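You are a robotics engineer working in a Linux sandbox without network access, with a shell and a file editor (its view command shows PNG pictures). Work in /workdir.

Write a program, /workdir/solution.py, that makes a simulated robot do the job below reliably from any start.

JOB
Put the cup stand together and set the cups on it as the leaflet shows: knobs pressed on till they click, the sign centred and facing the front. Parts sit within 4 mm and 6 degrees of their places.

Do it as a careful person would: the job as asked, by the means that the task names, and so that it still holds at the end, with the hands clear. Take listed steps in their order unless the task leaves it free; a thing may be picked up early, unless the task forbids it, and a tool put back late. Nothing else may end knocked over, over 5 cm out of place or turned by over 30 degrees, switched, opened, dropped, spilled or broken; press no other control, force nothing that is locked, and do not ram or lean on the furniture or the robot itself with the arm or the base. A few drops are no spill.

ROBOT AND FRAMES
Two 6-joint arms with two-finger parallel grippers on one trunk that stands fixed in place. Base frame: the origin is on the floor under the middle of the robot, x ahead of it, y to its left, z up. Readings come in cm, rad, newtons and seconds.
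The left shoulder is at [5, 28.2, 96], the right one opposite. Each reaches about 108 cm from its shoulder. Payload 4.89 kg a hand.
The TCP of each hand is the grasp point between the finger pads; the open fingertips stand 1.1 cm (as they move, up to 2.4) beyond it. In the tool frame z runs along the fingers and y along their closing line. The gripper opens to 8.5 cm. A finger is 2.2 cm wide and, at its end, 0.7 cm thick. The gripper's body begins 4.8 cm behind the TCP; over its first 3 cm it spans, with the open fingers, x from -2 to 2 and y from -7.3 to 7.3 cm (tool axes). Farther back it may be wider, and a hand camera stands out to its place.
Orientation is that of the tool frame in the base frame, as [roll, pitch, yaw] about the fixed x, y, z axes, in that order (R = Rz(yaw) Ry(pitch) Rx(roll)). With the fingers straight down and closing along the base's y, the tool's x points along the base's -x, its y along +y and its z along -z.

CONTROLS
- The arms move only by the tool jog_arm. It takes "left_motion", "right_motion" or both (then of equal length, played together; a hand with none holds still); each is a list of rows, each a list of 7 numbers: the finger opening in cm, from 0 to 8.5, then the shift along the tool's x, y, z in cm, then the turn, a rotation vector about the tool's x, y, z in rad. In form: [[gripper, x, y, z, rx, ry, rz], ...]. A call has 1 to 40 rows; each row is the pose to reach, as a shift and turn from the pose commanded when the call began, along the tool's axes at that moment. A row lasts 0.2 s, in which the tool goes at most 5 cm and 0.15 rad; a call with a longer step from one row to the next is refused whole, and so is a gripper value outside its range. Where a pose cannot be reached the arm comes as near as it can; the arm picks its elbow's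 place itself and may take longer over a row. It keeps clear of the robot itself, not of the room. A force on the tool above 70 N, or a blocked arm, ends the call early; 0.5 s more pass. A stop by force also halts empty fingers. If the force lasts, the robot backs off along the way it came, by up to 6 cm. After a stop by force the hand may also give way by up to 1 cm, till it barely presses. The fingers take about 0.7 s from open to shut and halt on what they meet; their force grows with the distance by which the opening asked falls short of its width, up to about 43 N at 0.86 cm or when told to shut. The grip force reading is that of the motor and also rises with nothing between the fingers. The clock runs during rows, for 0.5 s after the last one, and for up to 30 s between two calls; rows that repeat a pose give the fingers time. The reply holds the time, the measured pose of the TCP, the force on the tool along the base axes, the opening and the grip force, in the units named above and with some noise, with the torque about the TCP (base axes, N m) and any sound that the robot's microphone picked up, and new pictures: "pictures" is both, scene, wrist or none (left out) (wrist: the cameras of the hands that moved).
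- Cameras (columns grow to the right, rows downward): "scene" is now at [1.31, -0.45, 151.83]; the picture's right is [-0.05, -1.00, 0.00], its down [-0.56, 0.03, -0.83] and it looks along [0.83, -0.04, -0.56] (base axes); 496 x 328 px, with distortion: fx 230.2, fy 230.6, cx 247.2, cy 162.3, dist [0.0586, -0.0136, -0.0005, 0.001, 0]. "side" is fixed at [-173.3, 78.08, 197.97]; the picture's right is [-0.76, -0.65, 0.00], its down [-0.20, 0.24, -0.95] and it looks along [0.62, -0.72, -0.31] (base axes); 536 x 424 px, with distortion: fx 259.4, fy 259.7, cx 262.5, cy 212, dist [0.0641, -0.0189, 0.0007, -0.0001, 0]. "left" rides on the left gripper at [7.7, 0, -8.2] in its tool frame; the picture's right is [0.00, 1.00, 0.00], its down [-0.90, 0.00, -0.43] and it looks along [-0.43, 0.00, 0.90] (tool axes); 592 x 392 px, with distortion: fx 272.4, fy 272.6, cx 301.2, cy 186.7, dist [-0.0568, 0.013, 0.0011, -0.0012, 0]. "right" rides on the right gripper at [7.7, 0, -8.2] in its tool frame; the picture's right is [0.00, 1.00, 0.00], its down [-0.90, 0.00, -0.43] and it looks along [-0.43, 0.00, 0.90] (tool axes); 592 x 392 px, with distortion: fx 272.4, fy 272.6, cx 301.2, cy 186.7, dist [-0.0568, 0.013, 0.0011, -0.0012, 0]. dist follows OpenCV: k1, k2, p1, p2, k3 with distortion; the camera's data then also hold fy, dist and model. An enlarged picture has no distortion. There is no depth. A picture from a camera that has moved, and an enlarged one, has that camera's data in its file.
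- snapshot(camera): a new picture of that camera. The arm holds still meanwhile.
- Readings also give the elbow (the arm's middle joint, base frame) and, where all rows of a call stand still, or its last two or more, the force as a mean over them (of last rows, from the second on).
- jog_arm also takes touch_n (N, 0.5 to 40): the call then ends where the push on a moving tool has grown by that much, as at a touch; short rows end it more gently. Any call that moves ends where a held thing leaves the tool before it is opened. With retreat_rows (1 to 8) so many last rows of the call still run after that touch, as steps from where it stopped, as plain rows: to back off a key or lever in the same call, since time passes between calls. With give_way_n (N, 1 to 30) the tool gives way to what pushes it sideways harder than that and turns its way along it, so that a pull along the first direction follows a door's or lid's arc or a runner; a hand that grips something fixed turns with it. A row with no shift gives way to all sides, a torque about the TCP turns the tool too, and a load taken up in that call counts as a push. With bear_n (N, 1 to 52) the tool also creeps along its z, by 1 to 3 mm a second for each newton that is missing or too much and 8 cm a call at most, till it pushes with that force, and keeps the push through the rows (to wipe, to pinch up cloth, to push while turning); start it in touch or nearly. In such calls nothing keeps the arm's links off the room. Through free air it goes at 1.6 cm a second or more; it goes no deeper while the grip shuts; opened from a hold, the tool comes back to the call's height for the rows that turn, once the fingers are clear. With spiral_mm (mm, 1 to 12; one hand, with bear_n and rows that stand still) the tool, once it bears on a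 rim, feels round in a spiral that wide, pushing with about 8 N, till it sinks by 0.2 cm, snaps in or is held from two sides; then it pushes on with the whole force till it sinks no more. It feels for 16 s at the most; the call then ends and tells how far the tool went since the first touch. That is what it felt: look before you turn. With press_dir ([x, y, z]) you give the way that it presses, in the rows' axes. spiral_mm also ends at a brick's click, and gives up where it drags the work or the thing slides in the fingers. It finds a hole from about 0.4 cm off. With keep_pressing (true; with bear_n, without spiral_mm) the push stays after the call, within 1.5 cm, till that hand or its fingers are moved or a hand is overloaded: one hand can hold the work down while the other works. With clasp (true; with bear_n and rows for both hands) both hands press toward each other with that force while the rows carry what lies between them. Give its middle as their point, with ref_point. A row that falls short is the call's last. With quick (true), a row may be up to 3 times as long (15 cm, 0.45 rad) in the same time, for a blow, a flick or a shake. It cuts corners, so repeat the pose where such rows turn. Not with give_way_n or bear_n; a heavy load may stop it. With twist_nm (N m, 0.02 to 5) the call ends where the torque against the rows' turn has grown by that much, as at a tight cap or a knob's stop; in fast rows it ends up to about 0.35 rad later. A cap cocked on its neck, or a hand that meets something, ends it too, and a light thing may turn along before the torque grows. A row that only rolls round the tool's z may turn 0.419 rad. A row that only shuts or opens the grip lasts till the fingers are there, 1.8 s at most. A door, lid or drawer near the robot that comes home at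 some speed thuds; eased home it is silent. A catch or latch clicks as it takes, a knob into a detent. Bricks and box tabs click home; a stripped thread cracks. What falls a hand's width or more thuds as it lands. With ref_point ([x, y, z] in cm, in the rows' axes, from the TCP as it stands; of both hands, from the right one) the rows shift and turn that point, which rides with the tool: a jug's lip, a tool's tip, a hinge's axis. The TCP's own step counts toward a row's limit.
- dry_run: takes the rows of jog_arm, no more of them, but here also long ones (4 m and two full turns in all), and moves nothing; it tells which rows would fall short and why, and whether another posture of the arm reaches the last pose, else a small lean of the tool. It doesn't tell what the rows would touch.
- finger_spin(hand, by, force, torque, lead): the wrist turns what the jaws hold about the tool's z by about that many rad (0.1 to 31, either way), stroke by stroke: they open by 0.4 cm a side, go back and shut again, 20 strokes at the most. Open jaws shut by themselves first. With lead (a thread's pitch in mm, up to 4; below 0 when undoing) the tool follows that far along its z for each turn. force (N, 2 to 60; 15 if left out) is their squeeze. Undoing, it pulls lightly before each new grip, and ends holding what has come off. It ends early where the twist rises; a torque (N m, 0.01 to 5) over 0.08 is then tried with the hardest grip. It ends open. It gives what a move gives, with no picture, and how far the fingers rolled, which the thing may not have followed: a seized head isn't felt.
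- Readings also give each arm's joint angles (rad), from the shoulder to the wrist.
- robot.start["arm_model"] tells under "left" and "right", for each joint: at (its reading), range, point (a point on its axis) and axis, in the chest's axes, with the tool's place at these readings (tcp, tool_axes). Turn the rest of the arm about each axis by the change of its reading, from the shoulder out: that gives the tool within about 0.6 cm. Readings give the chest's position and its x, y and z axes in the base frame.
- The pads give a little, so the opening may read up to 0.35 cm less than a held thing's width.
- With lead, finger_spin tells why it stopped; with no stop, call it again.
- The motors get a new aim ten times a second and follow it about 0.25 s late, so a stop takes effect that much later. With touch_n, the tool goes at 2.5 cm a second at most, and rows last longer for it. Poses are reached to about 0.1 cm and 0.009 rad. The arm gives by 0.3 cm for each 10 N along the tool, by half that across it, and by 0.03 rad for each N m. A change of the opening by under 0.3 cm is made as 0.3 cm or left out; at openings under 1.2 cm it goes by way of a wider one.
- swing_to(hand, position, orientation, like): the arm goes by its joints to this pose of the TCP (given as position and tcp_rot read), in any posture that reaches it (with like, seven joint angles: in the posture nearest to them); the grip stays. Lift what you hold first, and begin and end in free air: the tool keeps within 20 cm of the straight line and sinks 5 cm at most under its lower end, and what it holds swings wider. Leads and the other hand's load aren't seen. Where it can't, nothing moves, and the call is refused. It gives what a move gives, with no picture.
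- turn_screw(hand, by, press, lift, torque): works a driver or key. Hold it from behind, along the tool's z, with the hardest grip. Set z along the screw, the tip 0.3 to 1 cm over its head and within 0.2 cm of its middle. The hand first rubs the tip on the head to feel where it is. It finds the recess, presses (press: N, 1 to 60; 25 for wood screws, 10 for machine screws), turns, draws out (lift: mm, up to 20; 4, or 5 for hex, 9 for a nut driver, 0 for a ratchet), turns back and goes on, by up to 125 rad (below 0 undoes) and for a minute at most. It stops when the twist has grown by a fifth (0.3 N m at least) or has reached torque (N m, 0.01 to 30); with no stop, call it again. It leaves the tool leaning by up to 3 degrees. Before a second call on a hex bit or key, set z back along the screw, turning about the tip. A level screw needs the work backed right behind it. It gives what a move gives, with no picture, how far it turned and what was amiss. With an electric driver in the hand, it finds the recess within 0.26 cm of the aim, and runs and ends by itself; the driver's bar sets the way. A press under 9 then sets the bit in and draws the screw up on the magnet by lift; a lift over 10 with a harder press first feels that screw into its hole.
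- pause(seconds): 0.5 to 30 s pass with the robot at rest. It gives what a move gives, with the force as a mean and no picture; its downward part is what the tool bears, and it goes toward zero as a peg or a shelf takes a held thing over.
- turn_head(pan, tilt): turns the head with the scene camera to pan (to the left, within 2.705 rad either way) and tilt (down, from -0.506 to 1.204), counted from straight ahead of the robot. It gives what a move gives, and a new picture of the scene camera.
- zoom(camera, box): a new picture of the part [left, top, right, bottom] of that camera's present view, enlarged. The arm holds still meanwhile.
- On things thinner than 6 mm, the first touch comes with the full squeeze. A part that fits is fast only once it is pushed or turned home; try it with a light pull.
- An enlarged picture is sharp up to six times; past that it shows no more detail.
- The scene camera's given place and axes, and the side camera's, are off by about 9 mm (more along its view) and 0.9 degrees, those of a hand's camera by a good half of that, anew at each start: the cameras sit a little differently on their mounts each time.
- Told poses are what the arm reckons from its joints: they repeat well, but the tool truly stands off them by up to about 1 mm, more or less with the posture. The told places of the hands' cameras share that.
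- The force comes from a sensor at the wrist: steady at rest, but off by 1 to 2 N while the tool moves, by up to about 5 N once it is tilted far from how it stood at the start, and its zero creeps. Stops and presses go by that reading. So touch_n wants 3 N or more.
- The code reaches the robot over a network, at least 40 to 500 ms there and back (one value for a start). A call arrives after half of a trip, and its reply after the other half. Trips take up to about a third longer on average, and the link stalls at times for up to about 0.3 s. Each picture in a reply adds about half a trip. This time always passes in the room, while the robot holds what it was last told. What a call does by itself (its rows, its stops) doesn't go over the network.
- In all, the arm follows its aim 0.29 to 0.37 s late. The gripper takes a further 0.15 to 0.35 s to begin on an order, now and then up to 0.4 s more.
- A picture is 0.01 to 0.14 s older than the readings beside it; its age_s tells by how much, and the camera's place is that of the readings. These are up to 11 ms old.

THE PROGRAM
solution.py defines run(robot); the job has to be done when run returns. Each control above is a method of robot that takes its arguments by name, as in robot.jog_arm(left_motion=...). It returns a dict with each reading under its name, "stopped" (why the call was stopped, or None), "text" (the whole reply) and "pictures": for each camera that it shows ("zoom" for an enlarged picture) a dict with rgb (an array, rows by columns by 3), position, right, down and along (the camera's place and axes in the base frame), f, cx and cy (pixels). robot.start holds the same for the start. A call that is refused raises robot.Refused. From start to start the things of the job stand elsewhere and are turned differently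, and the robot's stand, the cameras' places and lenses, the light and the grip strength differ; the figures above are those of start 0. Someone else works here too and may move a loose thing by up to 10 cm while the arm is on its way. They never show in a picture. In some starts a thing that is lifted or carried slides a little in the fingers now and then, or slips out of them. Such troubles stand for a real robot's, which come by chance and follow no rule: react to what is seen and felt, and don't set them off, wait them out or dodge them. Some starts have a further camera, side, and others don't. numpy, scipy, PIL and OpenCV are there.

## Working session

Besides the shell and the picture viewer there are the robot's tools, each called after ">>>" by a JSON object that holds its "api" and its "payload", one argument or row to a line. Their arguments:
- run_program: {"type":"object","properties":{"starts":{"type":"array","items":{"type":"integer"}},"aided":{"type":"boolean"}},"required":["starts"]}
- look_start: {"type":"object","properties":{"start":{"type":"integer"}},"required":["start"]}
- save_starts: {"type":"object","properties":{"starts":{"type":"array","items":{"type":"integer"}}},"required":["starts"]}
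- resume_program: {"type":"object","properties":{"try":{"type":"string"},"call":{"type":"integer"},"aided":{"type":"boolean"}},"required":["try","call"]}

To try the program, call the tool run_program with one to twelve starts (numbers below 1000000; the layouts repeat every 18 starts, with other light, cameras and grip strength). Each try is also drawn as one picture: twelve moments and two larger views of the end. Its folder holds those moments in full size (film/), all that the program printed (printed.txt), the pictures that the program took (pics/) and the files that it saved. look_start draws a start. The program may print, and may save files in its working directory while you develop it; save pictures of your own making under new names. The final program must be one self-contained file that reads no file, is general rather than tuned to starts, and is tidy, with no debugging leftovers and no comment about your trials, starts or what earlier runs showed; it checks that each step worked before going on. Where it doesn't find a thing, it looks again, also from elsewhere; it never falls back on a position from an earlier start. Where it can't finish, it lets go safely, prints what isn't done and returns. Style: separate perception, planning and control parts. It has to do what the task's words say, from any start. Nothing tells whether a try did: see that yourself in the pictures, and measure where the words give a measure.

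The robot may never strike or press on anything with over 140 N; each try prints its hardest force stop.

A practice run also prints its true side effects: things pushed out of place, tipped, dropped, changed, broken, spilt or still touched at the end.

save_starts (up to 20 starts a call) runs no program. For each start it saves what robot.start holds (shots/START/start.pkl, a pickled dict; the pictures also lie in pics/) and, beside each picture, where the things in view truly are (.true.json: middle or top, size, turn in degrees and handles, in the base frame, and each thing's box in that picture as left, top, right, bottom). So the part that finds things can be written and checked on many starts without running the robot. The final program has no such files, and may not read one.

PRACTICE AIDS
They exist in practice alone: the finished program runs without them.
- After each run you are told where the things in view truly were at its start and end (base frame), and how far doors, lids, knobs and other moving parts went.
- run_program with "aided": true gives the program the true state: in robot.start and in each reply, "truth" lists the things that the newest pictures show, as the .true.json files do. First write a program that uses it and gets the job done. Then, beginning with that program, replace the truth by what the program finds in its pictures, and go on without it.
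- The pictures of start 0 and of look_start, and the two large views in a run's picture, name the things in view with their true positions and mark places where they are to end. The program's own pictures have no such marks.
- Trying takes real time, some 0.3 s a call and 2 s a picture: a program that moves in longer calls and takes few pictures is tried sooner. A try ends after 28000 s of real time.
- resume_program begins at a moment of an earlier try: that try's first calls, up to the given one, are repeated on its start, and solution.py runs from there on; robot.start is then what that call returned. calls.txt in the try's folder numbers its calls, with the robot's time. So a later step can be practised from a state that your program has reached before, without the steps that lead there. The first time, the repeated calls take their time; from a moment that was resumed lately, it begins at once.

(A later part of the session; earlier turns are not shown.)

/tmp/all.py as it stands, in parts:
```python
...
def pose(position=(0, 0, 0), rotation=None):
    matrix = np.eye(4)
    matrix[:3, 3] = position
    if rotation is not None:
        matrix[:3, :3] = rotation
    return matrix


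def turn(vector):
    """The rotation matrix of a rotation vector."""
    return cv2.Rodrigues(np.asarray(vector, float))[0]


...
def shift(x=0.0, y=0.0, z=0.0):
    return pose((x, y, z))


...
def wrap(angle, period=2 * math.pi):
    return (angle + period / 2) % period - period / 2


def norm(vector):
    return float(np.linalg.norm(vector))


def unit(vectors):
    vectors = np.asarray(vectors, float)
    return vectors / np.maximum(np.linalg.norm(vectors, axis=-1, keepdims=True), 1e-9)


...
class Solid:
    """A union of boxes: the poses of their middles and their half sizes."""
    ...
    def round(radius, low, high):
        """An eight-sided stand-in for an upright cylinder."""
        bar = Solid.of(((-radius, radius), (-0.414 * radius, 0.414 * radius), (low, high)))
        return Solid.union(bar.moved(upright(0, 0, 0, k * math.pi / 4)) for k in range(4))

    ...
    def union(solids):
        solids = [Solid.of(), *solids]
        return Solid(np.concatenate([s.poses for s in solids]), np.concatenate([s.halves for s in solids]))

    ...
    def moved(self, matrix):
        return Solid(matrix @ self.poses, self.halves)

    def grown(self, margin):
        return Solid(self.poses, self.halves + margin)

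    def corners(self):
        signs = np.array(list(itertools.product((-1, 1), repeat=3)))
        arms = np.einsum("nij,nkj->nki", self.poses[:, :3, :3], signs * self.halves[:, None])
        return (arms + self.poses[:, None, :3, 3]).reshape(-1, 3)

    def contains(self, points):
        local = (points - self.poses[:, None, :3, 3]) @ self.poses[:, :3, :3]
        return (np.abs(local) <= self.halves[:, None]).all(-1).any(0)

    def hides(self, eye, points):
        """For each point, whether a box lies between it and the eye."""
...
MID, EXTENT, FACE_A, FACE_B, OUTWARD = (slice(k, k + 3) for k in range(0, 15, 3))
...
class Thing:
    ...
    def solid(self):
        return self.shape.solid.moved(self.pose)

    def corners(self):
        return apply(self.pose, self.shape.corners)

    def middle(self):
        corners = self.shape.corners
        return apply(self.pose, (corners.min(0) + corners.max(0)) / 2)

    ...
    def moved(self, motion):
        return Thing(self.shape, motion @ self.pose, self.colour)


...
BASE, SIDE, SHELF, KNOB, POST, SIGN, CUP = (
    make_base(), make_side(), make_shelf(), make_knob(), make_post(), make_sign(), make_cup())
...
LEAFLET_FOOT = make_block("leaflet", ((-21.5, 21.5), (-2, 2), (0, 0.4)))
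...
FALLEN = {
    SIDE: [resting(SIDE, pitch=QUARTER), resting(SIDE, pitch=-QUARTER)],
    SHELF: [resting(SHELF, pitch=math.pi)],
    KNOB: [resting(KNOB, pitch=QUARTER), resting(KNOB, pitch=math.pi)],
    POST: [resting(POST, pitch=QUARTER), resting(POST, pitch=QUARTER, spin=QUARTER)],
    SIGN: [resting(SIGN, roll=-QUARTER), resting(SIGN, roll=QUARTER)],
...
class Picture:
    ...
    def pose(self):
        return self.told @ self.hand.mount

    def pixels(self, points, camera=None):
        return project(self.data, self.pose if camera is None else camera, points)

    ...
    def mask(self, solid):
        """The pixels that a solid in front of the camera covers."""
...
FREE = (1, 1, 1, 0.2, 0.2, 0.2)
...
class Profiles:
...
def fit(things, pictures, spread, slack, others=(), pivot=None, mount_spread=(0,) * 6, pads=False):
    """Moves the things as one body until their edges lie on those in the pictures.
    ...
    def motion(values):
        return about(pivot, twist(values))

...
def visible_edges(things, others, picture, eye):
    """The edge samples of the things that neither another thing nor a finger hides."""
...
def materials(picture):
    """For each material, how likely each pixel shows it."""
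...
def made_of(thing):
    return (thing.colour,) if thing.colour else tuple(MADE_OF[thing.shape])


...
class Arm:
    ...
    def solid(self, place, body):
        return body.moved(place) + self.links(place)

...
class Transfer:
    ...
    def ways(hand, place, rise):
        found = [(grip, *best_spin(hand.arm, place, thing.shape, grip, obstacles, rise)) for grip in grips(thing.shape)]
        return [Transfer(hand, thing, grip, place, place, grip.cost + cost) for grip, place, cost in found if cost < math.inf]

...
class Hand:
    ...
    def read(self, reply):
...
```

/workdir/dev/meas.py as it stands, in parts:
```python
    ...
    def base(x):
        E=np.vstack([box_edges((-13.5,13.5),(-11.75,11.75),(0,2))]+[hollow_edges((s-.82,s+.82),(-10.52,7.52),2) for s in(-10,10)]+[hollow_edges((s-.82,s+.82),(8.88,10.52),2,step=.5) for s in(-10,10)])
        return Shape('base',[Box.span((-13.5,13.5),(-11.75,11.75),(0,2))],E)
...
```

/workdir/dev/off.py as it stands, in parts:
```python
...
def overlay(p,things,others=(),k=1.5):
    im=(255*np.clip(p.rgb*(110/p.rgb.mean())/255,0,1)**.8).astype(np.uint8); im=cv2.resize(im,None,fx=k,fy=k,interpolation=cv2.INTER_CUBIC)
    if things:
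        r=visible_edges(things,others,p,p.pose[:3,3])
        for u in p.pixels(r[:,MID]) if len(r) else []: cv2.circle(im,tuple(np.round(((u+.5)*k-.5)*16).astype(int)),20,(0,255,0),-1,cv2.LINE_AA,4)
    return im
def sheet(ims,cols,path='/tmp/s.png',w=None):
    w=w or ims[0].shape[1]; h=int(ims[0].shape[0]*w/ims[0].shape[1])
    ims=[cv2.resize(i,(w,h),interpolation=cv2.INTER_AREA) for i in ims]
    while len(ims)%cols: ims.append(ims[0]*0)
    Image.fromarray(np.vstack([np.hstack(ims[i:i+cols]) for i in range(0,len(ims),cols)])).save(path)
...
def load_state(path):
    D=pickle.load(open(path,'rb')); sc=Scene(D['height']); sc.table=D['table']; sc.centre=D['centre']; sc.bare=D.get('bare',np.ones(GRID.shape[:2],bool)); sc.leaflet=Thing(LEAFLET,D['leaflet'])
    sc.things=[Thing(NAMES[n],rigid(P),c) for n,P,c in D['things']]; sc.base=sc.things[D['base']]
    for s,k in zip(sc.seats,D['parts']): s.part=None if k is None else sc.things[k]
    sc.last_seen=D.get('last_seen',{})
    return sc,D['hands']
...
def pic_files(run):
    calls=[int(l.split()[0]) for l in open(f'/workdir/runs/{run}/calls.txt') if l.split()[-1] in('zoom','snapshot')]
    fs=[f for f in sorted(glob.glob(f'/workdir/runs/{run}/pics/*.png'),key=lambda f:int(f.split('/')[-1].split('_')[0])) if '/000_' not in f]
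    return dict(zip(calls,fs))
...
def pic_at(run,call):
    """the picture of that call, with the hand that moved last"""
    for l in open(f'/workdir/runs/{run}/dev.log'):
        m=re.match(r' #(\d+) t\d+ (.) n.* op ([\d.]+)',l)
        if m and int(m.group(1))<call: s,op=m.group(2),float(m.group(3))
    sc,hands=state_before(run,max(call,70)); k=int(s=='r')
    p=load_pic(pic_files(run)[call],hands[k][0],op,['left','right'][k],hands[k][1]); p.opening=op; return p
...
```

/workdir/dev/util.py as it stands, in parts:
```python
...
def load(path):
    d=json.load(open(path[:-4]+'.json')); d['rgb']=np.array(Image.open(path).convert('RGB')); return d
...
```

```bash
cd /workdir/runs && for r in 020* 021* 022* 023*; do python - $r <<'E'
import sys,re,os,glob
r=sys.argv[1]
if not os.path.exists(r+'/dev.log'): sys.exit()
out=[];n=0
for l in open(r+'/dev.log'):
    m=re.match(r' [#~](\d+)',l) or re.match(r'  f\d+_\w+ #(\d+)',l)
    if m: n=int(m.group(1))
    if l.startswith('DROP'): out.append(f'DROP#{n}')
    if l.startswith('SEARCH') and n>60: out.append(f'|S{n}'+('' if os.path.exists(f'{r}/state_{n}.pkl') else '?'))
    if l.startswith('FIND_STRAYS'): out.append(l.split('[')[0][12:].strip()+f'#{n}')
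    if l.startswith('  identify'): out.append('+' if 'True' in l else '-')
s=' '.join(out)
if '+' in s or '-' in s or 'DROP' in s: print(r,s[:330])
E
done; cat /tmp/e1.py | head -30; ls 022_start146 | grep -v "^f\|state"
```

```text
020_start115 |S211? shelf#211 + |S242? shelf#242 + |S543? |S578?
020_start117 |S267? shelf#267 + |S664
020_start119 |S124? knob#124 + |S628
020_start130 |S139? |S563? |S606? |S1039? post#1039 - - +
021_start115 |S79? |S276? shelf#276 + |S307? shelf#307 + |S692
021_start130 |S224? shelf#224 + |S255? shelf#255 + knob#262 + |S301? |S313? |S325? |S337?
021_start134 |S249? shelf#249 + |S272? shelf#272 + |S321? shelf#321 + |S710
021_start138 |S63? knob#63 + |S582
021_start140 |S81? knob#81 + + |S207? |S663
021_start143 |S368? post#368 - - - post#394 - - - post#423 - - - |S456? post#456 - - - post#482 - - - post#509 - - - |S542? post#542 - - - post#568 - - - post#595 - - - |S628? post#628 - - - post#654 - - - post#681 - - - |S714? post#714 - - - post#740 - - - post#767 - - - |S800? post#800 - - - post#826 - - - post#853 - - -
021_start145 |S219? shelf#219 + |S268? shelf#268 + + |S491? |S680
022_start146 |S63 knob#63 + DROP#106 |S122 side#122 + |S179 side#179 + DROP#224 |S239 shelf#239 - - - knob#257 + - shelf#277 - - - knob#297 shelf#304 - - - knob#323 - |S341 shelf#341 - - - knob#359 - - shelf#379 - - - knob#399 shelf#406 - - - knob#425 |S437 shelf#437 - - - knob#455 - - shelf#475 - - - knob#495 - shelf#508 - - - knob#527 - |S
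022_start147 |S196 shelf#196 + |S243 shelf#243 + |S274 shelf#274 + DROP#357 |S373 post#373 + DROP#431 |S446 sign#446 - - - sign#472 - - - sign#501 - - |S526 sign#526 - - + |S558 sign#558 - - - sign#584 - - - sign#613 - - - |S644 sign#644 - - - sign#670 - - - sign#699 - - - |S730 sign#730 - - - sign#756 - - - sign#785 - - - |S816 sign#816 - +
022_start148 DROP#161 |S177 side#177 + |S206 side#206 + DROP#292 |S307 shelf#307 + DROP#342 |S357 shelf#357 + |S375 shelf#375 + |S393 shelf#393 + |S411 shelf#411 + |S429 shelf#429 + |S447 shelf#447 + |S465 shelf#465 +
022_start149 |S139 knob#139 + DROP#216 |S232 side#232 + DROP#295 |S310 shelf#310 + DROP#356 |S372 shelf#372 + |S409
022_start150 |S247 shelf#247 + DROP#316 |S332 post#332 - - - post#358 - + DROP#413 |S429 sign#429 - - - sign#455 - - - sign#482 - |S499 sign#499 - - - sign#525 - - sign#546 - - |S569 sign#569 - - - sign#595 - - - sign#622 - |S639 sign#639 - - - sign#665 - - sign#686 - - |S709 sign#709 - - - sign#735 - - - sign#762 - |S779 sign#779 - - - sign
022_start151 DROP#270 |S286 post#286 - - - post#314 - - - post#341 - - - |S374 post#374 - - - post#402 - - - post#429 - - - |S462 post#462 - - - post#488 - + |S514 post#514 - - - post#542 - - - post#571 - - - |S604 post#604 - - - post#632 - - - post#659 - - - |S692 post#692 - - - post#720 - - - post#749 - - - |S782 post#782 - - - post#810 - 
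022_start152 DROP#156 |S172 side#172 + DROP#247 |S262 shelf#262 + DROP#298 |S313 shelf#313 + |S367
022_start153 |S136 knob#136 + |S154 knob#154 + |S172 knob#172 - + |S196 knob#196 - + |S220 knob#220 + |S238 knob#238 + |S256 knob#256 + |S274 knob#274 +
022_start154 |S97 knob#97 + DROP#340 |S356 post#356 - - - post#384 - - - post#411 - - - |S444 post#444 - - - post#470 - - - post#499 - - - |S532 post#532 - - - post#560 - - - post#587 - - - |S620 post#620 - - - post#648 - - - post#675 - - - |S710 post#710 - - - post#738 - - - post#765 - - - |S798 post#798 - - - post#824 - - - post#853 - - - 
022_start155 |S190 shelf#190 + DROP#273 |S289 post#289 + DROP#386 |S402 sign#402 - - - sign#428 - - - sign#455 - - - |S486 knob#486 sign#486 - - - knob#514 sign#514 - - - knob#541 sign#541 - - - |S570 knob#570 - - - sign#590 - - - knob#618 - - - sign#638 - - - knob#663 - - sign#676 - - - |S704 knob#704 - - - sign#724 - - - knob#750 - - sign#
022_start156 DROP#129 |S145 side#145 + DROP#203 |S219 shelf#219 - + |S243 shelf#243 - + |S267 shelf#267 - - - shelf#293 - - shelf#314 - |S333 shelf#333 - - - shelf#359 - - shelf#380 |S393 shelf#393 - + |S417 shelf#417 - - - shelf#443 - - - shelf#470 - |S489 shelf#489 - - - shelf#515 - - shelf#536 -
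022_start157 |S232 shelf#232 + DROP#270 |S286 post#286 + DROP#390 |S406 knob#406 - sign#412 - - - knob#438 - - sign#452 - - - knob#477 - - sign#490 - - - |S520 knob#520 - - sign#532 - - - knob#558 - - - sign#578 - - - knob#605 - - sign#620 - - - |S650 knob#650 - sign#656 - - - knob#684 - - sign#698 - - - knob#723 - - - sign#744 - - - |S774 k
023_start158 |S343 knob#343 + |S394 knob#394 + |S412 knob#412 + |S430 knob#430 + |S448 knob#448 + |S466 knob#466 +
023_start162 shelf#32 - - shelf#52 - - shelf#73 - - |S99 shelf#99 - sign#105 + shelf#119 - - shelf#140 - - |S246 shelf#246 - - shelf#266 - - shelf#287 - + |S353 shelf#353 - - - shelf#379 - - - shelf#408 - - |S435 shelf#435 - - shelf#455 - - shelf#476 - - |S503 shelf#503 - - shelf#523 - - - shelf#552 - |S571 shelf#571 - - - shelf#597 - - - sh
023_start163 |S83 knob#83 + |S599
023_start164 |S208 shelf#208 + |S596
023_start165 knob#47 + |S251 shelf#251 + |S683
023_start166 knob#47 + |S324 knob#324 + |S409 knob#409 + |S727
023_start167 |S325 knob#325 + |S648
023_start168 + |S192? |S655
exec(open('/workdir/dev/off.py').read())
def drops(run):
    n=0; out=[]
    for l in open(f'/workdir/runs/{run}/dev.log'):
        m=re.match(r' #(\d+)',l)
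        if m: n=int(m.group(1))
        if l.startswith('DROP'): out.append((n,l.strip()))
    return out
if __name__=='__main__' and len(sys.argv)>1:
    ims=[]
    for k in sys.argv[2:]:
        run=f'{sys.argv[1]}_start{k}'; d=drops(run); print(k,*d,sep='\n   ')
        fs=pic_files(run); after=[c for c in sorted(fs) if c>d[-1][0]][:4]
        for c in (after[1],after[3]):
            im=np.asarray(Image.open(fs[c]).convert('RGB')); im=(255*np.clip(im*(110/im.mean())/255,0,1)**.8).astype(np.uint8)[:260,60:532]
            im=cv2.resize(im,None,fx=1.6,fy=1.6,interpolation=cv2.INTER_CUBIC); cv2.putText(im,f'{k} #{c}',(5,20),0,.7,(255,255,0),2); ims.append(im)
    sheet(ims,2)
calls.txt
dev.log
pics
printed.txt
scene.pkl
solution.py
```

```bash
mkdir -p /tmp/hull && cd /workdir/dev && cat > /tmp/hull/cases.py <<'E'
exec(open('/workdir/dev/off.py').read())
CASES=[('022_start%d'%a,b,c) for a,b,c in [(146,63,'knob'),(146,122,'side'),(146,179,'side'),(146,239,'shelf'),(147,196,'shelf'),(147,243,'shelf'),(147,274,'shelf'),(147,373,'post'),(147,446,'sign'),
(148,177,'side'),(148,206,'side'),(148,307,'shelf'),(148,357,'shelf'),(149,139,'knob'),(149,232,'side'),(149,310,'shelf'),(149,372,'shelf'),(150,247,'shelf'),(150,332,'post'),(150,429,'sign'),(151,286,'post'),
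(152,172,'side'),(152,262,'shelf'),(152,313,'shelf'),(153,136,'knob'),(154,97,'knob'),(154,356,'post'),(155,190,'shelf'),(155,289,'post'),(155,402,'sign'),(156,145,'side'),(156,219,'shelf'),(157,232,'shelf'),(157,286,'post'),(157,406,'sign')]]+[
('023_start%d'%a,b,c) for a,b,c in [(158,343,'knob'),(163,83,'knob'),(164,208,'shelf'),(165,251,'shelf'),(166,324,'knob'),(166,409,'knob'),(167,325,'knob')]]
def case(run,call,name):
    sc,H=load_state(f'/workdir/runs/{run}/state_{call}.pkl'); fs=pic_files(run)
    kinds={int(l.split()[0]):l.split()[-1] for l in open(f'/workdir/runs/{run}/calls.txt') if l.split()[0].isdigit()}
    first=[pic_at(run,c) for c in [c for c in sorted(fs) if c<=call][-4:]]
    n=0; end=10**6; truth=None
    for l in open(f'/workdir/runs/{run}/dev.log'):
        m=re.match(r' [#~](\d+)',l) or re.match(r'  f\d+_\w+ #(\d+)',l)
        if m: n=int(m.group(1))
        if n>call and l.startswith('  identify '+name) and 'True' in l and truth is None:
            v=np.array(re.findall(r'\[(.*?)\]',l)[1].split(),float); truth=pose(v[:3],turn(np.radians(v[3:])))
        if n>=call and l.startswith('  things') and n>call: end=n; break
    later=[c for c in sorted(fs) if call<c<=end]
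    more=[pic_at(run,c) for c in later if kinds[c]=='snapshot']; close=[pic_at(run,c) for c in later if kinds[c]=='zoom']
    seat=next(s for s in sc.seats if s.name==name)
    return sc,seat,first,more,close,truth
E
cat > /tmp/hull/h.py <<'E'
VOXEL=0.6
def material_evidence(scene,pictures,names):
    low=np.array([*scene.table.min(0)-6,scene.height-VOXEL/2]); low[1]=max(low[1],scene.centre[1]-60)
    high=np.array([min(scene.table[:,0].max(),122),min(scene.table[:,1].max()+6,scene.centre[1]+60),scene.height+24])
    voxels=np.stack(np.meshgrid(*(np.arange(a,b,VOXEL) for a,b in zip(low,high)),indexing='ij'),-1)
    points=voxels.reshape(-1,3); total=np.zeros(len(points)); count=np.zeros(len(points))
    for picture in pictures:
        chances=materials(picture); chance=sum(chances[n] for n in names)-0.4
        alike=[t.solid().grown(0.3) for t in scene.things if set(made_of(t))&set(names)]
        if scene.leaflet and 'white' in names: alike+=[scene.leaflet.solid().grown(2),LEAFLET_FOOT.solid.moved(scene.leaflet.pose).grown(1.5)]
        m=picture.mask(Solid.union(alike)); chance[m]=np.minimum(chance[m],0)
        px=np.round(picture.pixels(points)).astype(int); seen=(px>=0).all(1)&(px<picture.size).all(1)
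        index=np.nonzero(seen)[0]; col,row=px[index].T
        shown=~picture.mask(picture.screen)[row,col]
        for t in scene.things:
            screen=t.shape.screen.moved(t.pose); sel=np.nonzero(shown&picture.mask(screen)[row,col])[0]
            shown[sel]=~screen.hides(picture.pose[:3,3],points[index[sel]])
        total[index[shown]]+=chance[row,col][shown]; count[index[shown]]+=1
    ev=(total/(count+0.5)).reshape(voxels.shape[:3]); ev[...,0]=-1
    return low,ev
def filling(shape,count=80):
    rng=np.random.default_rng(0); c=shape.corners
    pts=rng.uniform(c.min(0),c.max(0),(4*count,3)); return pts[shape.solid.contains(pts)][:count]-(c.min(0)+c.max(0))/2
def search(shape,low,ev,want=4,n=1500,steps=70):
    from scipy import ndimage
    rng=np.random.default_rng(0); pts=filling(shape); radius=np.linalg.norm(pts,axis=1).max()
    w=np.maximum(ev-0.1,0).ravel()**3+1e-12
    pos=low+VOXEL*np.column_stack(np.unravel_index(rng.choice(w.size,n,p=w/w.sum()),ev.shape))
    rot=Rotation.random(n,random_state=0).as_matrix()
    def score(pos,rot):
        p=(pts@rot.transpose(0,2,1)+pos[:,None]-low)/VOXEL
        return ndimage.map_coordinates(ev,p.reshape(-1,3).T,order=1,cval=-1).reshape(len(pos),-1).mean(1)
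    best=score(pos,rot)
    for step in np.geomspace(0.5*radius,0.1,steps*2):
        kind=rng.random((n,6))<0.5
        d=rng.normal(size=(n,6))*kind*step
        ext=np.array([np.hypot(pts[:,(k+1)%3],pts[:,(k+2)%3]).max() for k in range(3)])
        p2=pos+(rot@d[:,:3,None])[...,0]; r2=rot@Rotation.from_rotvec(d[:,3:]/ext).as_matrix()
        s=score(p2,r2); b=s>best; pos[b],rot[b],best[b]=p2[b],r2[b],s[b]
    out=[]; mid=Thing(shape,np.eye(4)).middle()
    for k in np.argsort(-best):
        if all(norm(pos[k]-t.middle())>4 for _,t in out): out.append((best[k],Thing(shape,pose(pos[k],rot[k])@shift(*-mid))))
        if len(out)==want: break
    return out
E
cat > /tmp/hull/t1.py <<'E'
exec(open('/tmp/hull/cases.py').read()); exec(open('/tmp/hull/h.py').read())
import multiprocessing as mp
cv2.setNumThreads(1)
def one(c):
    sc,seat,first,more,close,truth=case(*c); names=made_of(Thing(seat.shape,np.eye(4),seat.colour))+(('light wood',) if seat.shape is SIGN else ())
    t0=time.time(); low,ev=material_evidence(sc,first,names); t1=time.time(); out=search(seat.shape,low,ev); t2=time.time()
    s=f'{c} {len(more)} {t1-t0:.0f}s {t2-t1:.0f}s '
    for score,t in out:
        m=fit([t],first,FREE,1.0,sc.things)
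        s+=f' | {score:.2f} {m.support:.2f}'+(f' d{norm(t.middle()-Thing(t.shape,truth).middle()):.1f}' if truth is not None else f' {t.middle().round()}')
    pickle.dump([(a,t.pose) for a,t in out],open(f'/tmp/hull/{c[0]}_{c[1]}.pkl','wb'))
    return s
with mp.Pool(2) as p:
    for o in p.imap(one,CASES): print(o,flush=True)
E
OMP_NUM_THREADS=1 OPENBLAS_NUM_THREADS=1 timeout 570 python /tmp/hull/t1.py
```

```text
('022_start146', 63, 'knob') 0 2s 2s  | 0.36 0.36 d37.0 | 0.31 0.48 d55.1 | 0.30 0.42 d19.9 | 0.30 0.51 d52.4
('022_start146', 122, 'side') 0 2s 2s  | 0.37 0.84 d0.1 | 0.37 0.48 d6.0 | 0.28 0.37 d6.3 | 0.27 0.47 d8.8
('022_start146', 179, 'side') 0 2s 2s  | 0.28 0.51 d5.1 | 0.28 0.89 d1.1 | 0.24 0.38 d5.7 | 0.23 0.51 d8.0
('022_start146', 239, 'shelf') 8 2s 2s  | 0.43 0.47 [ 63. -15.  76.] | 0.42 0.38 [ 60. -17.  83.] | 0.37 0.51 [ 62. -15.  80.] | 0.36 0.53 [ 60. -12.  77.]
('022_start147', 196, 'shelf') 0 2s 2s  | 0.49 0.85 d0.7 | 0.39 0.39 d4.6 | 0.35 0.66 d4.1 | 0.32 0.42 d8.1
('022_start147', 243, 'shelf') 0 2s 2s  | 0.49 0.85 d1.1 | 0.44 0.45 d5.0 | 0.37 0.78 d3.8 | 0.35 0.45 d7.4
('022_start147', 274, 'shelf') 0 2s 3s  | 0.48 0.87 d0.6 | 0.37 0.46 d4.7 | 0.36 0.66 d3.8 | 0.30 0.51 d8.0
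('022_start147', 373, 'post') 0 2s 2s  | 0.46 0.55 d77.3 | 0.45 0.52 d76.0 | 0.45 0.58 d76.4 | 0.45 0.52 d73.4
('022_start147', 446, 'sign') 8 2s 2s  | 0.47 0.41 [111. -22.  89.] | 0.47 0.56 [109.  39.  88.] | 0.45 0.36 [113. -25.  87.] | 0.45 0.57 [107.  35.  91.]
('022_start148', 177, 'side') 0 2s 2s  | 0.22 0.84 d0.8 | 0.20 0.52 d6.0 | 0.16 0.37 d6.5 | 0.13 0.41 d64.2
('022_start148', 206, 'side') 0 2s 2s  | 0.25 0.86 d0.7 | 0.24 0.49 d6.3 | 0.17 0.38 d7.1 | 0.15 0.48 d6.3
('022_start148', 307, 'shelf') 0 2s 2s  | 0.47 0.78 d0.4 | 0.35 0.48 d5.3 | 0.34 0.55 d4.0 | 0.26 0.42 d5.7
('022_start148', 357, 'shelf') 0 2s 2s  | 0.51 0.88 d0.2 | 0.48 0.69 d5.8 | 0.44 0.53 d9.1 | 0.43 0.43 d6.0
('022_start149', 139, 'knob') 0 2s 2s  | 0.42 0.39 d47.2 | 0.38 0.33 d27.8 | 0.37 0.30 d57.3 | 0.36 0.33 d41.0
('022_start149', 232, 'side') 0 2s 2s  | 0.29 0.90 d0.4 | 0.29 0.63 d5.9 | 0.24 0.42 d5.1 | 0.23 0.50 d8.0
('022_start149', 310, 'shelf') 0 2s 2s  | 0.40 0.47 d0.6 | 0.31 0.35 d4.2 | 0.27 0.37 d8.4 | 0.26 0.32 d4.7
('022_start149', 372, 'shelf') 0 2s 2s  | 0.48 0.63 d0.7 | 0.31 0.48 d4.5 | 0.31 0.38 d5.7 | 0.27 0.37 d4.6
('022_start150', 247, 'shelf') 0 2s 2s  | 0.49 0.90 d0.5 | 0.42 0.39 d4.5 | 0.36 0.78 d4.9 | 0.35 0.81 d4.1
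('022_start150', 332, 'post') 4 2s 2s  | 0.46 0.46 d75.1 | 0.46 0.27 d75.5 | 0.46 0.49 d71.9 | 0.46 0.30 d70.8
('022_start150', 429, 'sign') 8 2s 2s  | 0.47 0.30 [111.  40.  93.] | 0.47 0.41 [113.  41.  89.] | 0.47 0.48 [109.  37.  90.] | 0.47 0.49 [115.  44.  88.]
('022_start151', 286, 'post') 8 2s 2s  | 0.48 0.41 [88. 43. 74.] | 0.47 0.32 [84. 45. 75.] | 0.47 0.41 [85. 41. 77.] | 0.46 0.21 [79. 46. 75.]
('022_start152', 172, 'side') 0 2s 2s  | 0.14 0.42 d74.2 | 0.12 0.83 d0.6 | 0.12 0.49 d76.2 | 0.08 0.30 d67.5
('022_start152', 262, 'shelf') 0 2s 2s  | 0.50 0.87 d0.9 | 0.39 0.39 d4.8 | 0.37 0.60 d4.8 | 0.37 0.77 d3.7
('022_start152', 313, 'shelf') 0 2s 2s  | 0.49 0.85 d1.1 | 0.42 0.40 d5.1 | 0.34 0.42 d4.7 | 0.33 0.41 d8.9
('022_start153', 136, 'knob') 0 2s 2s  | 0.33 0.24 d87.9 | 0.32 0.24 d83.2 | 0.31 0.29 d25.7 | 0.30 0.29 d79.4
('022_start154', 97, 'knob') 0 2s 2s  | 0.32 0.43 d25.5 | 0.30 0.52 d66.2 | 0.29 0.34 d21.1 | 0.29 0.62 d61.4
('022_start154', 356, 'post') 8 2s 2s  | 0.48 0.43 [89. 44. 74.] | 0.48 0.44 [87. 41. 77.] | 0.47 0.40 [85. 44. 75.] | 0.47 0.50 [82. 41. 75.]
('022_start155', 190, 'shelf') 0 1s 2s  | 0.49 0.76 d1.2 | 0.40 0.48 d5.2 | 0.35 0.58 d6.7 | 0.33 0.55 d4.5
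('022_start155', 289, 'post') 0 2s 2s  | 0.47 0.45 d53.8 | 0.47 0.43 d50.8 | 0.46 0.40 d54.8 | 0.46 0.36 d56.9
('022_start155', 402, 'sign') 8 2s 2s  | 0.48 0.36 [113.  35.  88.] | 0.47 0.34 [111.  35.  92.] | 0.47 0.55 [109.  33.  89.] | 0.47 0.35 [108.  34.  94.]
('022_start156', 145, 'side') 0 2s 2s  | 0.29 0.88 d0.3 | 0.28 0.62 d5.8 | 0.28 0.42 d6.1 | 0.22 0.44 d7.7
('022_start156', 219, 'shelf') 0 2s 2s  | 0.42 0.62 d12.5 | 0.38 0.45 d15.8 | 0.35 0.39 d12.3 | 0.35 0.47 d10.2
('022_start157', 232, 'shelf') 0 1s 2s  | 0.49 0.87 d1.2 | 0.40 0.51 d5.3 | 0.34 0.70 d3.6 | 0.32 0.55 d8.7
('022_start157', 286, 'post') 0 1s 2s  | 0.47 0.48 d48.1 | 0.47 0.54 d45.8 | 0.46 0.44 d48.4 | 0.46 0.45 d44.4
('022_start157', 406, 'sign') 8 2s 2s  | 0.47 0.30 [113.  38.  89.] | 0.46 0.25 [111.  36.  92.] | 0.46 0.54 [112.  33.  89.] | 0.45 0.59 [119.  34.  86.]
('023_start158', 343, 'knob') 0 2s 1s  | 0.32 0.46 d41.9 | 0.29 0.24 d85.8 | 0.29 0.28 d14.5 | 0.28 0.24 d82.0
('023_start163', 83, 'knob') 0 2s 2s  | 0.37 0.32 d25.7 | 0.33 0.26 d51.6 | 0.33 0.30 d23.0 | 0.32 0.44 d14.9
('023_start164', 208, 'shelf') 0 2s 2s  | 0.49 0.75 d0.5 | 0.38 0.37 d4.5 | 0.36 0.66 d4.1 | 0.31 0.61 d6.7
('023_start165', 251, 'shelf') 0 2s 2s  | 0.48 0.86 d2.1 | 0.41 0.41 d6.0 | 0.35 0.61 d4.2 | 0.34 0.36 d6.4
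('023_start166', 324, 'knob') 0 2s 2s  | 0.36 0.47 d59.6 | 0.36 0.15 d20.9 | 0.35 0.49 d55.2 | 0.34 0.46 d51.7
('023_start166', 409, 'knob') 0 2s 2s  | 0.35 0.30 d66.0 | 0.34 0.81 d62.0 | 0.33 0.83 d58.7 | 0.33 0.30 d24.8
('023_start167', 325, 'knob') 0 2s 2s  | 0.39 0.43 d60.6 | 0.39 0.31 d43.6 | 0.36 0.32 d41.8 | 0.34 0.36 d43.6
```

```bash
cd /workdir/dev && python - <<'E'
s=open('/tmp/hull/h.py').read()
s=s.replace("ev[...,0]=-1","ev[...,0]=-0.4")
s=s.replace("def search(",'''def shell(shape,count=80):
    rng=np.random.default_rng(1); c=shape.corners
    pts=rng.uniform(c.min(0)-1.6,c.max(0)+1.6,(10*count,3)); return pts[shape.solid.grown(1.6).contains(pts)&~shape.solid.grown(0.8).contains(pts)][:count]-(c.min(0)+c.max(0))/2
def search(''')
s=s.replace("radius=np.linalg.norm(pts,axis=1).max()","radius=np.linalg.norm(pts,axis=1).max(); sh=shell(shape); allp=np.vstack([pts,sh]); wt=np.r_[np.full(len(pts),1/len(pts)),np.full(len(sh),-0.6/len(sh))]")
s=s.replace("w=np.maximum(ev-0.1,0).ravel()**3+1e-12","w=np.maximum(ev-0.6*ndimage.uniform_filter(ev,9)-0.15,0).ravel()**4+1e-14")
s=s.replace("p=(pts@rot","p=(allp@rot").replace("order=1,cval=-1).reshape(len(pos),-1).mean(1)","order=1,cval=-0.4).reshape(len(pos),-1)@wt")
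open('/tmp/hull/h.py','w').write(s)
E
OMP_NUM_THREADS=1 OPENBLAS_NUM_THREADS=1 timeout 570 python /tmp/hull/t1.py | grep -v "shelf.*d[01]\.\|side"
```

```text
('022_start146', 63, 'knob') 0 2s 3s  | 0.46 0.54 d38.3 | 0.45 0.25 d42.0 | 0.43 0.38 d37.3 | 0.43 0.33 d77.5
('022_start146', 239, 'shelf') 8 2s 4s  | 0.53 0.97 [ 62. -15.  74.] | 0.42 0.57 [ 59. -17.  84.] | 0.42 0.51 [ 60. -13.  77.] | 0.42 0.61 [ 62. -19.  74.]
('022_start147', 373, 'post') 0 2s 5s  | 0.53 0.56 d84.0 | 0.52 0.55 d82.9 | 0.50 0.64 d52.7 | 0.47 0.62 d71.6
('022_start147', 446, 'sign') 8 2s 4s  | 0.43 0.56 [121. -26.  83.] | 0.41 0.29 [103.  31.  96.] | 0.40 0.48 [121. -29.  88.] | 0.39 0.53 [120.  50.  82.]
('022_start149', 139, 'knob') 0 2s 3s  | 0.55 0.37 d46.9 | 0.51 0.63 d105.9 | 0.50 0.40 d51.0 | 0.48 0.27 d48.1
('022_start150', 332, 'post') 4 2s 4s  | 0.52 0.32 d48.2 | 0.48 0.54 d72.3 | 0.48 0.49 d81.6 | 0.48 0.44 d81.5
('022_start150', 429, 'sign') 8 2s 6s  | 0.44 0.38 [121.  44.  84.] | 0.41 0.28 [100.  39.  96.] | 0.41 0.37 [121.  38.  84.] | 0.41 0.36 [104.  36.  96.]
('022_start151', 286, 'post') 8 2s 5s  | 0.53 0.48 [89. 52. 74.] | 0.52 0.41 [78. 52. 76.] | 0.51 0.31 [83. 52. 74.] | 0.49 0.47 [89. 42. 74.]
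('022_start153', 136, 'knob') 0 2s 3s  | 0.47 0.20 d26.0 | 0.44 0.31 d88.1 | 0.40 0.62 d32.0 | 0.40 0.07 d47.7
('022_start154', 97, 'knob') 0 2s 3s  | 0.45 0.35 d25.5 | 0.44 0.33 d61.7 | 0.43 0.54 d67.8 | 0.41 1.00 d0.3
('022_start154', 356, 'post') 8 2s 4s  | 0.52 0.15 [104. -61.  74.] | 0.49 0.45 [88. 51. 75.] | 0.49 0.52 [88. 41. 74.] | 0.49 0.20 [112. -61.  74.]
('022_start155', 289, 'post') 0 2s 4s  | 0.55 0.46 d62.0 | 0.54 0.43 d62.6 | 0.50 0.22 d55.5 | 0.49 0.46 d63.8
('022_start155', 402, 'sign') 8 2s 6s  | 0.42 0.41 [105.  32.  96.] | 0.42 0.45 [121.  42.  84.] | 0.41 0.35 [103.  38.  96.] | 0.41 0.55 [ 64. -37.  78.]
('022_start156', 219, 'shelf') 0 2s 4s  | 0.41 0.51 d13.7 | 0.33 0.47 d8.1 | 0.31 0.46 d10.3 | 0.31 0.47 d15.5
('022_start157', 286, 'post') 0 2s 5s  | 0.52 0.40 d56.5 | 0.51 0.40 d54.7 | 0.49 0.50 d57.8 | 0.48 0.56 d46.9
('022_start157', 406, 'sign') 8 2s 6s  | 0.43 0.84 [99. 52. 86.] | 0.43 0.41 [121.  29.  89.] | 0.43 0.35 [121.  40.  86.] | 0.41 0.37 [121.  34.  87.]
('023_start158', 343, 'knob') 0 2s 4s  | 0.50 0.46 d41.9 | 0.41 0.39 d85.7 | 0.40 0.36 d14.3 | 0.39 0.45 d88.6
('023_start163', 83, 'knob') 0 2s 4s  | 0.48 0.36 d51.6 | 0.46 0.19 d28.3 | 0.46 0.37 d25.7 | 0.45 0.64 d55.7
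('023_start166', 324, 'knob') 0 2s 4s  | 0.48 0.35 d44.1 | 0.48 0.33 d28.5 | 0.47 0.42 d59.6 | 0.41 0.42 d33.1
('023_start166', 409, 'knob') 0 2s 3s  | 0.48 0.17 d24.8 | 0.46 0.67 d67.2 | 0.43 0.79 d60.6 | 0.40 0.16 d35.4
('023_start167', 325, 'knob') 0 2s 4s  | 0.50 0.33 d45.0 | 0.47 0.36 d60.1 | 0.45 0.44 d51.2 | 0.45 0.40 d41.7
```

```bash
cd /workdir/dev && cat > /tmp/hull/v.py <<'E'
exec(open('/tmp/hull/cases.py').read())
ims=[]
for a in sys.argv[1:]:
    c=next(c for c in CASES if a==f'{c[0][-3:]}:{c[1]}'); sc,seat,first,more,close,truth=case(*c)
    out=pickle.load(open(f'/tmp/hull/{c[0]}_{c[1]}.pkl','rb')); t=Thing(seat.shape,out[0][1])
    for p in (first[1],first[3]):
        im=overlay(p,[t],sc.things,k=1.5)[:400,80:800]; im=np.ascontiguousarray(im); cv2.putText(im,a,(5,20),0,.7,(255,255,0),2); ims.append(im)
sheet(ims,2)
E
python /tmp/hull/v.py 146:239 156:219 147:446 150:429
```

```text
(no output)
```

View /tmp/s.png

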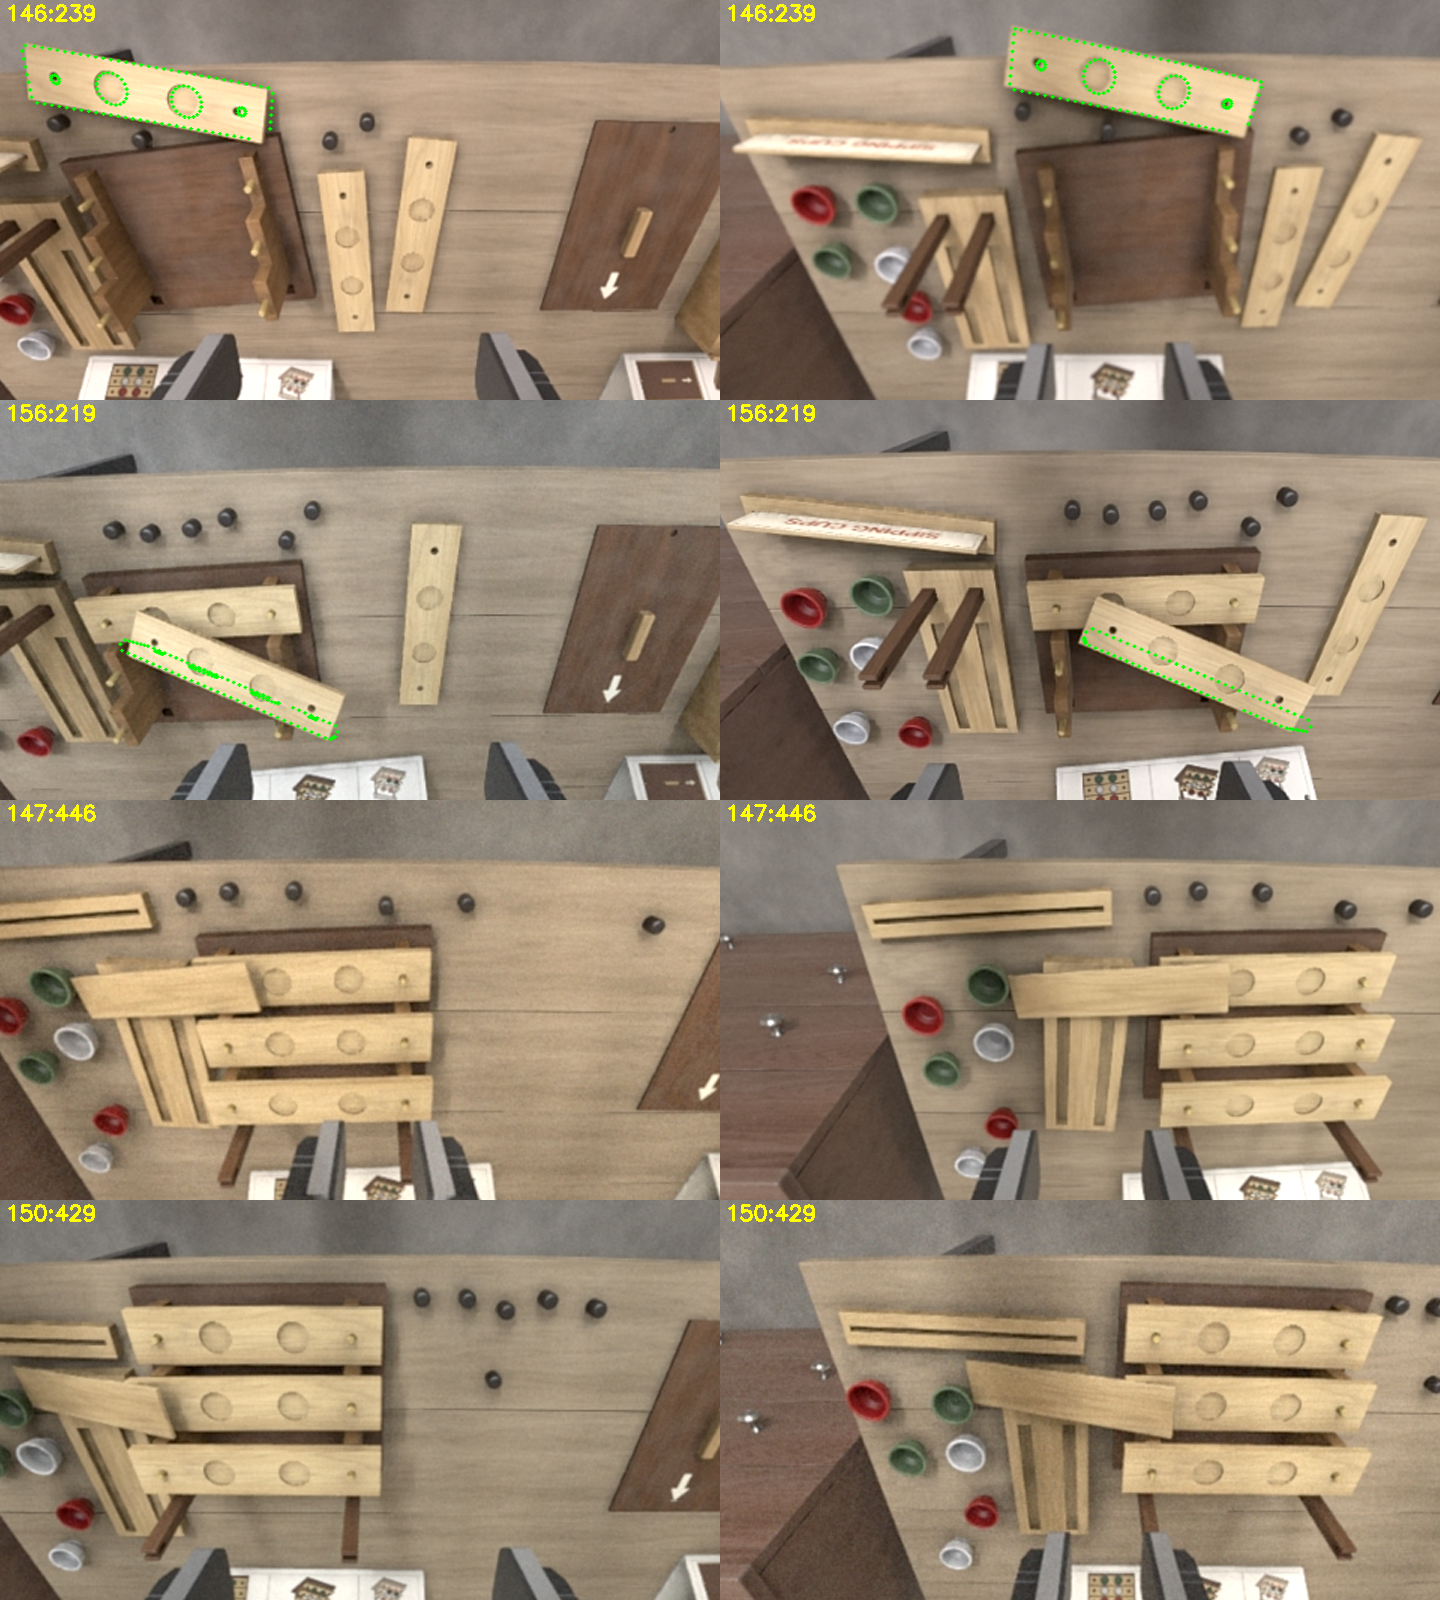

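```bash
cd /workdir/dev && cat > /tmp/hull/h.py <<'E'
BINS=12
def direction_bins(ways):
    return np.round(np.arctan2(ways[...,1],ways[...,0])/math.pi*BINS).astype(int)%BINS
def edge_distances(picture,known):
    """For each direction and pixel, how far the nearest edge is that no known thing accounts for."""
    across,down=(np.clip(cv2.Sobel(picture.smooth,cv2.CV_32F,*o)*4,-3e4,3e4) for o in ((1,0),(0,1)))
    edges=cv2.Canny(across.astype(np.int16),down.astype(np.int16),LO,HI,L2gradient=True)>0
    t=cv2.GaussianBlur(np.dstack([(down*down-across*across).sum(2),-2*(across*down).sum(2)]),(0,0),1.5)
    bins=np.round(np.arctan2(t[...,1],t[...,0])/2/math.pi*BINS).astype(int)%BINS
    edges&=~picture.mask(picture.screen)
    rows=visible_edges(known,[],picture,picture.pose[:3,3])
    a,b=(picture.pixels(rows[:,MID]+s*1.3*rows[:,EXTENT]) for s in (-1,1)); kb=direction_bins(b-a); lines=np.stack([a,b],1).round().astype(np.int32)
    out=[]
    for k in range(BINS):
        old=cv2.polylines(np.zeros(edges.shape,np.uint8),lines[np.abs(wrap(kb-k,BINS))<=1],False,1,4)
        new=(edges&(np.abs(wrap(bins-k,BINS))<=1)&(old==0)).astype(np.uint8)
        _,labels,stats,_=cv2.connectedComponentsWithStats(new); new&=stats[labels,4]>=6
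        out.append(cv2.distanceTransform(1-new,cv2.DIST_L2,3))
    return np.array(out)
LO,HI=50,110
def search(scene,pictures,kind,names,want=4,N=40000):
    shape=kind.shape; rng=np.random.default_rng(0); mid=kind.middle()
    fields=[edge_distances(p,scene.things) for p in pictures]
    chances=[cv2.GaussianBlur(sum(m[n] for n in names),(0,0),1.5) for m in map(materials,pictures)]
    rows=shape.edges[(shape.edges[:,FACE_A]*shape.edges[:,FACE_B]).sum(1)<.9]; w=np.linalg.norm(rows[:,EXTENT],axis=1)
    rows=rows[np.searchsorted(np.cumsum(w),(np.arange(64)+.5)/64*w.sum())]
    pts=rng.uniform(shape.corners.min(0),shape.corners.max(0),(60,3)); pts=pts[shape.solid.contains(pts)][:20]
    P=np.vstack([rows[:,MID],rows[:,MID]+unit(rows[:,EXTENT]),pts])-mid; K=len(rows)
    def score(pos,rot,width):
        world=(P@rot.transpose(0,2,1)+pos[:,None]).astype(np.float32); tot=cnt=mt=mc=0
        for p,f,c in zip(pictures,fields,chances):
            px=p.pixels(world.reshape(-1,3)).reshape(len(pos),-1,2); ok=((px>0)&(px<p.size-1)).all(2); col,row=np.moveaxis(np.round(px).astype(int)*ok[...,None],-1,0)
            eye=((p.pose[:3,3]-pos)[:,None]@rot)[:,0]; sight=eye[:,None]-P[:K]
            out=((sight*rows[:,FACE_A]).sum(2)*(sight*rows[:,FACE_B]).sum(2)<0)&ok[:,:K]
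            d=f[direction_bins(px[:,K:2*K]-px[:,:K]),row[:,:K],col[:,:K]]
            tot=tot+(out/(1+(d/width)**2)).sum(1); cnt=cnt+out.sum(1)
            mt=mt+(c[row[:,2*K:],col[:,2*K:]]*ok[:,2*K:]).sum(1); mc=mc+ok[:,2*K:].sum(1)
        return tot/(cnt+20)*(0.1+mt/(mc+10))*(world[:,:K,2].min(1)>scene.height-1)
    origin=scene.last_seen.get(kind.name,scene.base.pose)[:3,3]
    rests=np.array([r[:3,:3] for r in [np.eye(4)]*(shape is SHELF)+FALLEN[shape]])
    rot=Rotation.from_euler('xyz',rng.normal(size=(N,3))*(.25,.25,9)).as_matrix()@rests[rng.integers(len(rests),size=N)]
    pos=np.column_stack([origin[:2]+rng.normal(size=(N,2))*(11,14),scene.height+rng.exponential(2.5,N)-(P@rot[:,2].T).min(0)])
    ext=np.array([np.linalg.norm(np.delete(P,k,1),axis=1).max() for k in range(3)])
    for keep,steps,width,step in ((2000,0,10,0),(600,8,8,1.5),(200,20,5,1.),(100,40,3,.5),(100,40,2,.25)):
        best=np.concatenate([score(pos[i:i+2000],rot[i:i+2000],width) for i in range(0,len(pos),2000)])
        for _ in range(steps):
            d=rng.normal(size=(len(pos),6))*(rng.random((len(pos),6))<.5)*step
            p2=pos+(rot@d[:,:3,None])[...,0]; r2=rot@Rotation.from_rotvec(d[:,3:]/ext).as_matrix()
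            s=score(p2,r2,width); b=s>best; pos[b],rot[b],best[b]=p2[b],r2[b],s[b]
        o=np.argsort(-best)[:keep]; pos,rot,best=pos[o],rot[o],best[o]
    out=[]
    for k in range(len(pos)):
        if all(norm(pos[k]-t.middle())>4 for _,t in out): out.append((best[k],Thing(shape,pose(pos[k],rot[k])@shift(*-mid))))
        if len(out)==want: break
    return out
E
cat > /tmp/hull/t1.py <<'E'
exec(open('/tmp/hull/cases.py').read()); exec(open('/tmp/hull/h.py').read())
import multiprocessing as mp
cv2.setNumThreads(1)
def one(c):
    sc,seat,first,more,close,truth=case(*c); kind=Thing(seat.shape,np.eye(4),seat.colour); names=made_of(kind)+(('light wood',) if seat.shape is SIGN else ())
    if os.environ.get('MORE'): first=first+more
    t1=time.time(); out=search(sc,first,kind,names,3); t2=time.time()
    s=f'{c[0][-3:]}:{c[1]} {c[2]} {t2-t1:.0f}s '
    for score,t in out:
        m=fit([t],first,FREE,1.0,sc.things); t.pose=m.motion@t.pose
        s+=f' | {score:.2f} {m.support:.2f}'+(f' d{norm(t.middle()-Thing(t.shape,truth).middle()):.1f}' if truth is not None else f' {t.middle().round()}')
    pickle.dump([(a,t.pose) for a,t in out],open(f'/tmp/hull/{c[0]}_{c[1]}.pkl','wb'))
    return s
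import os
with mp.Pool(2) as p:
    for o in p.imap(one,[c for c in CASES if c[2]!='knob' and (len(sys.argv)<2 or f'{c[0][-3:]}:{c[1]}' in sys.argv)]): print(o,flush=True)
E
OMP_NUM_THREADS=1 OPENBLAS_NUM_THREADS=1 timeout 570 python /tmp/hull/t1.py
```

```text
146:122 side 10s  | 0.47 0.84 d0.2 | 0.31 0.47 d5.1 | 0.21 0.35 d5.3
146:179 side 10s  | 0.27 0.90 d0.2 | 0.23 0.33 d2.6 | 0.20 0.49 d6.1
146:239 shelf 9s  | 0.65 0.97 [ 62. -15.  74.] | 0.43 0.56 [ 61. -16.  78.]
147:196 shelf 10s  | 0.64 0.85 d0.5
147:243 shelf 9s  | 0.70 0.85 d0.5
147:274 shelf 9s  | 0.59 0.87 d0.4 | 0.42 0.60 d25.1 | 0.39 0.70 d23.8
147:373 post 10s  | 0.49 0.69 d37.8 | 0.45 0.64 d48.3 | 0.43 0.65 d40.0
147:446 sign 9s  | 0.69 0.93 [ 73. -16.  78.] | 0.61 0.53 [68. -7. 82.] | 0.59 0.61 [ 69. -11.  79.]
148:177 side 10s  | 0.37 0.84 d0.1 | 0.21 0.45 d6.9 | 0.20 0.39 d11.9
148:206 side 10s  | 0.31 0.86 d0.0 | 0.21 0.40 d11.3 | 0.20 0.44 d5.4
148:307 shelf 10s  | 0.61 0.78 d0.1 | 0.47 0.52 d24.4
148:357 shelf 10s  | 0.60 0.70 d4.1 | 0.58 0.88 d0.1 | 0.53 0.64 d8.4
149:232 side 9s  | 0.45 0.90 d0.1 | 0.28 0.44 d3.7 | 0.24 0.56 d6.4
149:310 shelf 11s  | 0.72 0.82 d0.1
149:372 shelf 9s  | 0.70 0.71 d0.1 | 0.45 0.45 d22.2 | 0.44 0.51 d22.3
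150:247 shelf 9s  | 0.70 0.90 d0.5
150:332 post 9s  | 0.52 0.74 d50.2 | 0.51 0.67 d38.4 | 0.49 0.67 d34.4
150:429 sign 9s  | 0.53 0.69 [ 73. -20.  83.] | 0.53 0.66 [ 74. -23.  79.] | 0.51 0.61 [ 70. -17.  86.]
151:286 post 9s  | 0.41 0.60 [89. 41. 73.] | 0.33 0.49 [ 85. -68.  79.] | 0.32 0.52 [ 89. -73.  77.]
152:172 side 9s  | 0.25 0.83 d0.3 | 0.24 0.51 d10.1 | 0.21 0.40 d6.4
152:262 shelf 9s  | 0.70 0.87 d0.6
152:313 shelf 9s  | 0.68 0.84 d0.6
154:356 post 9s  | 0.44 0.71 [100. -75.  84.] | 0.36 0.55 [ 98. -83.  82.] | 0.36 0.64 [ 87. -67.  79.]
155:190 shelf 8s  | 0.67 0.76 d0.7
155:289 post 9s  | 0.44 0.62 d61.6 | 0.39 0.57 d50.5 | 0.38 0.59 d4.7
155:402 sign 10s  | 0.59 0.68 [ 65. -28.  75.] | 0.59 0.64 [ 63. -32.  80.] | 0.58 0.61 [ 64. -13.  79.]
156:145 side 10s  | 0.27 0.48 d0.8 | 0.22 0.49 d5.3 | 0.20 0.50 d3.2
156:219 shelf 9s  | 0.67 0.93 d13.5
157:232 shelf 10s  | 0.65 0.81 d0.6 | 0.50 0.71 d3.8
157:286 post 10s  | 0.47 0.63 d46.3 | 0.42 0.59 d43.8 | 0.39 0.58 d68.1
157:406 sign 9s  | 0.59 0.75 [ 71. -20.  75.] | 0.46 0.54 [ 88. -25.  76.] | 0.45 0.58 [ 84. -23.  77.]
164:208 shelf 9s  | 0.72 0.72 d0.8
165:251 shelf 8s  | 0.68 0.85 d0.6
```

```bash
cd /workdir/dev && python /tmp/hull/v.py 150:429 155:402 157:406 154:356
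```

```text
(no output)
```

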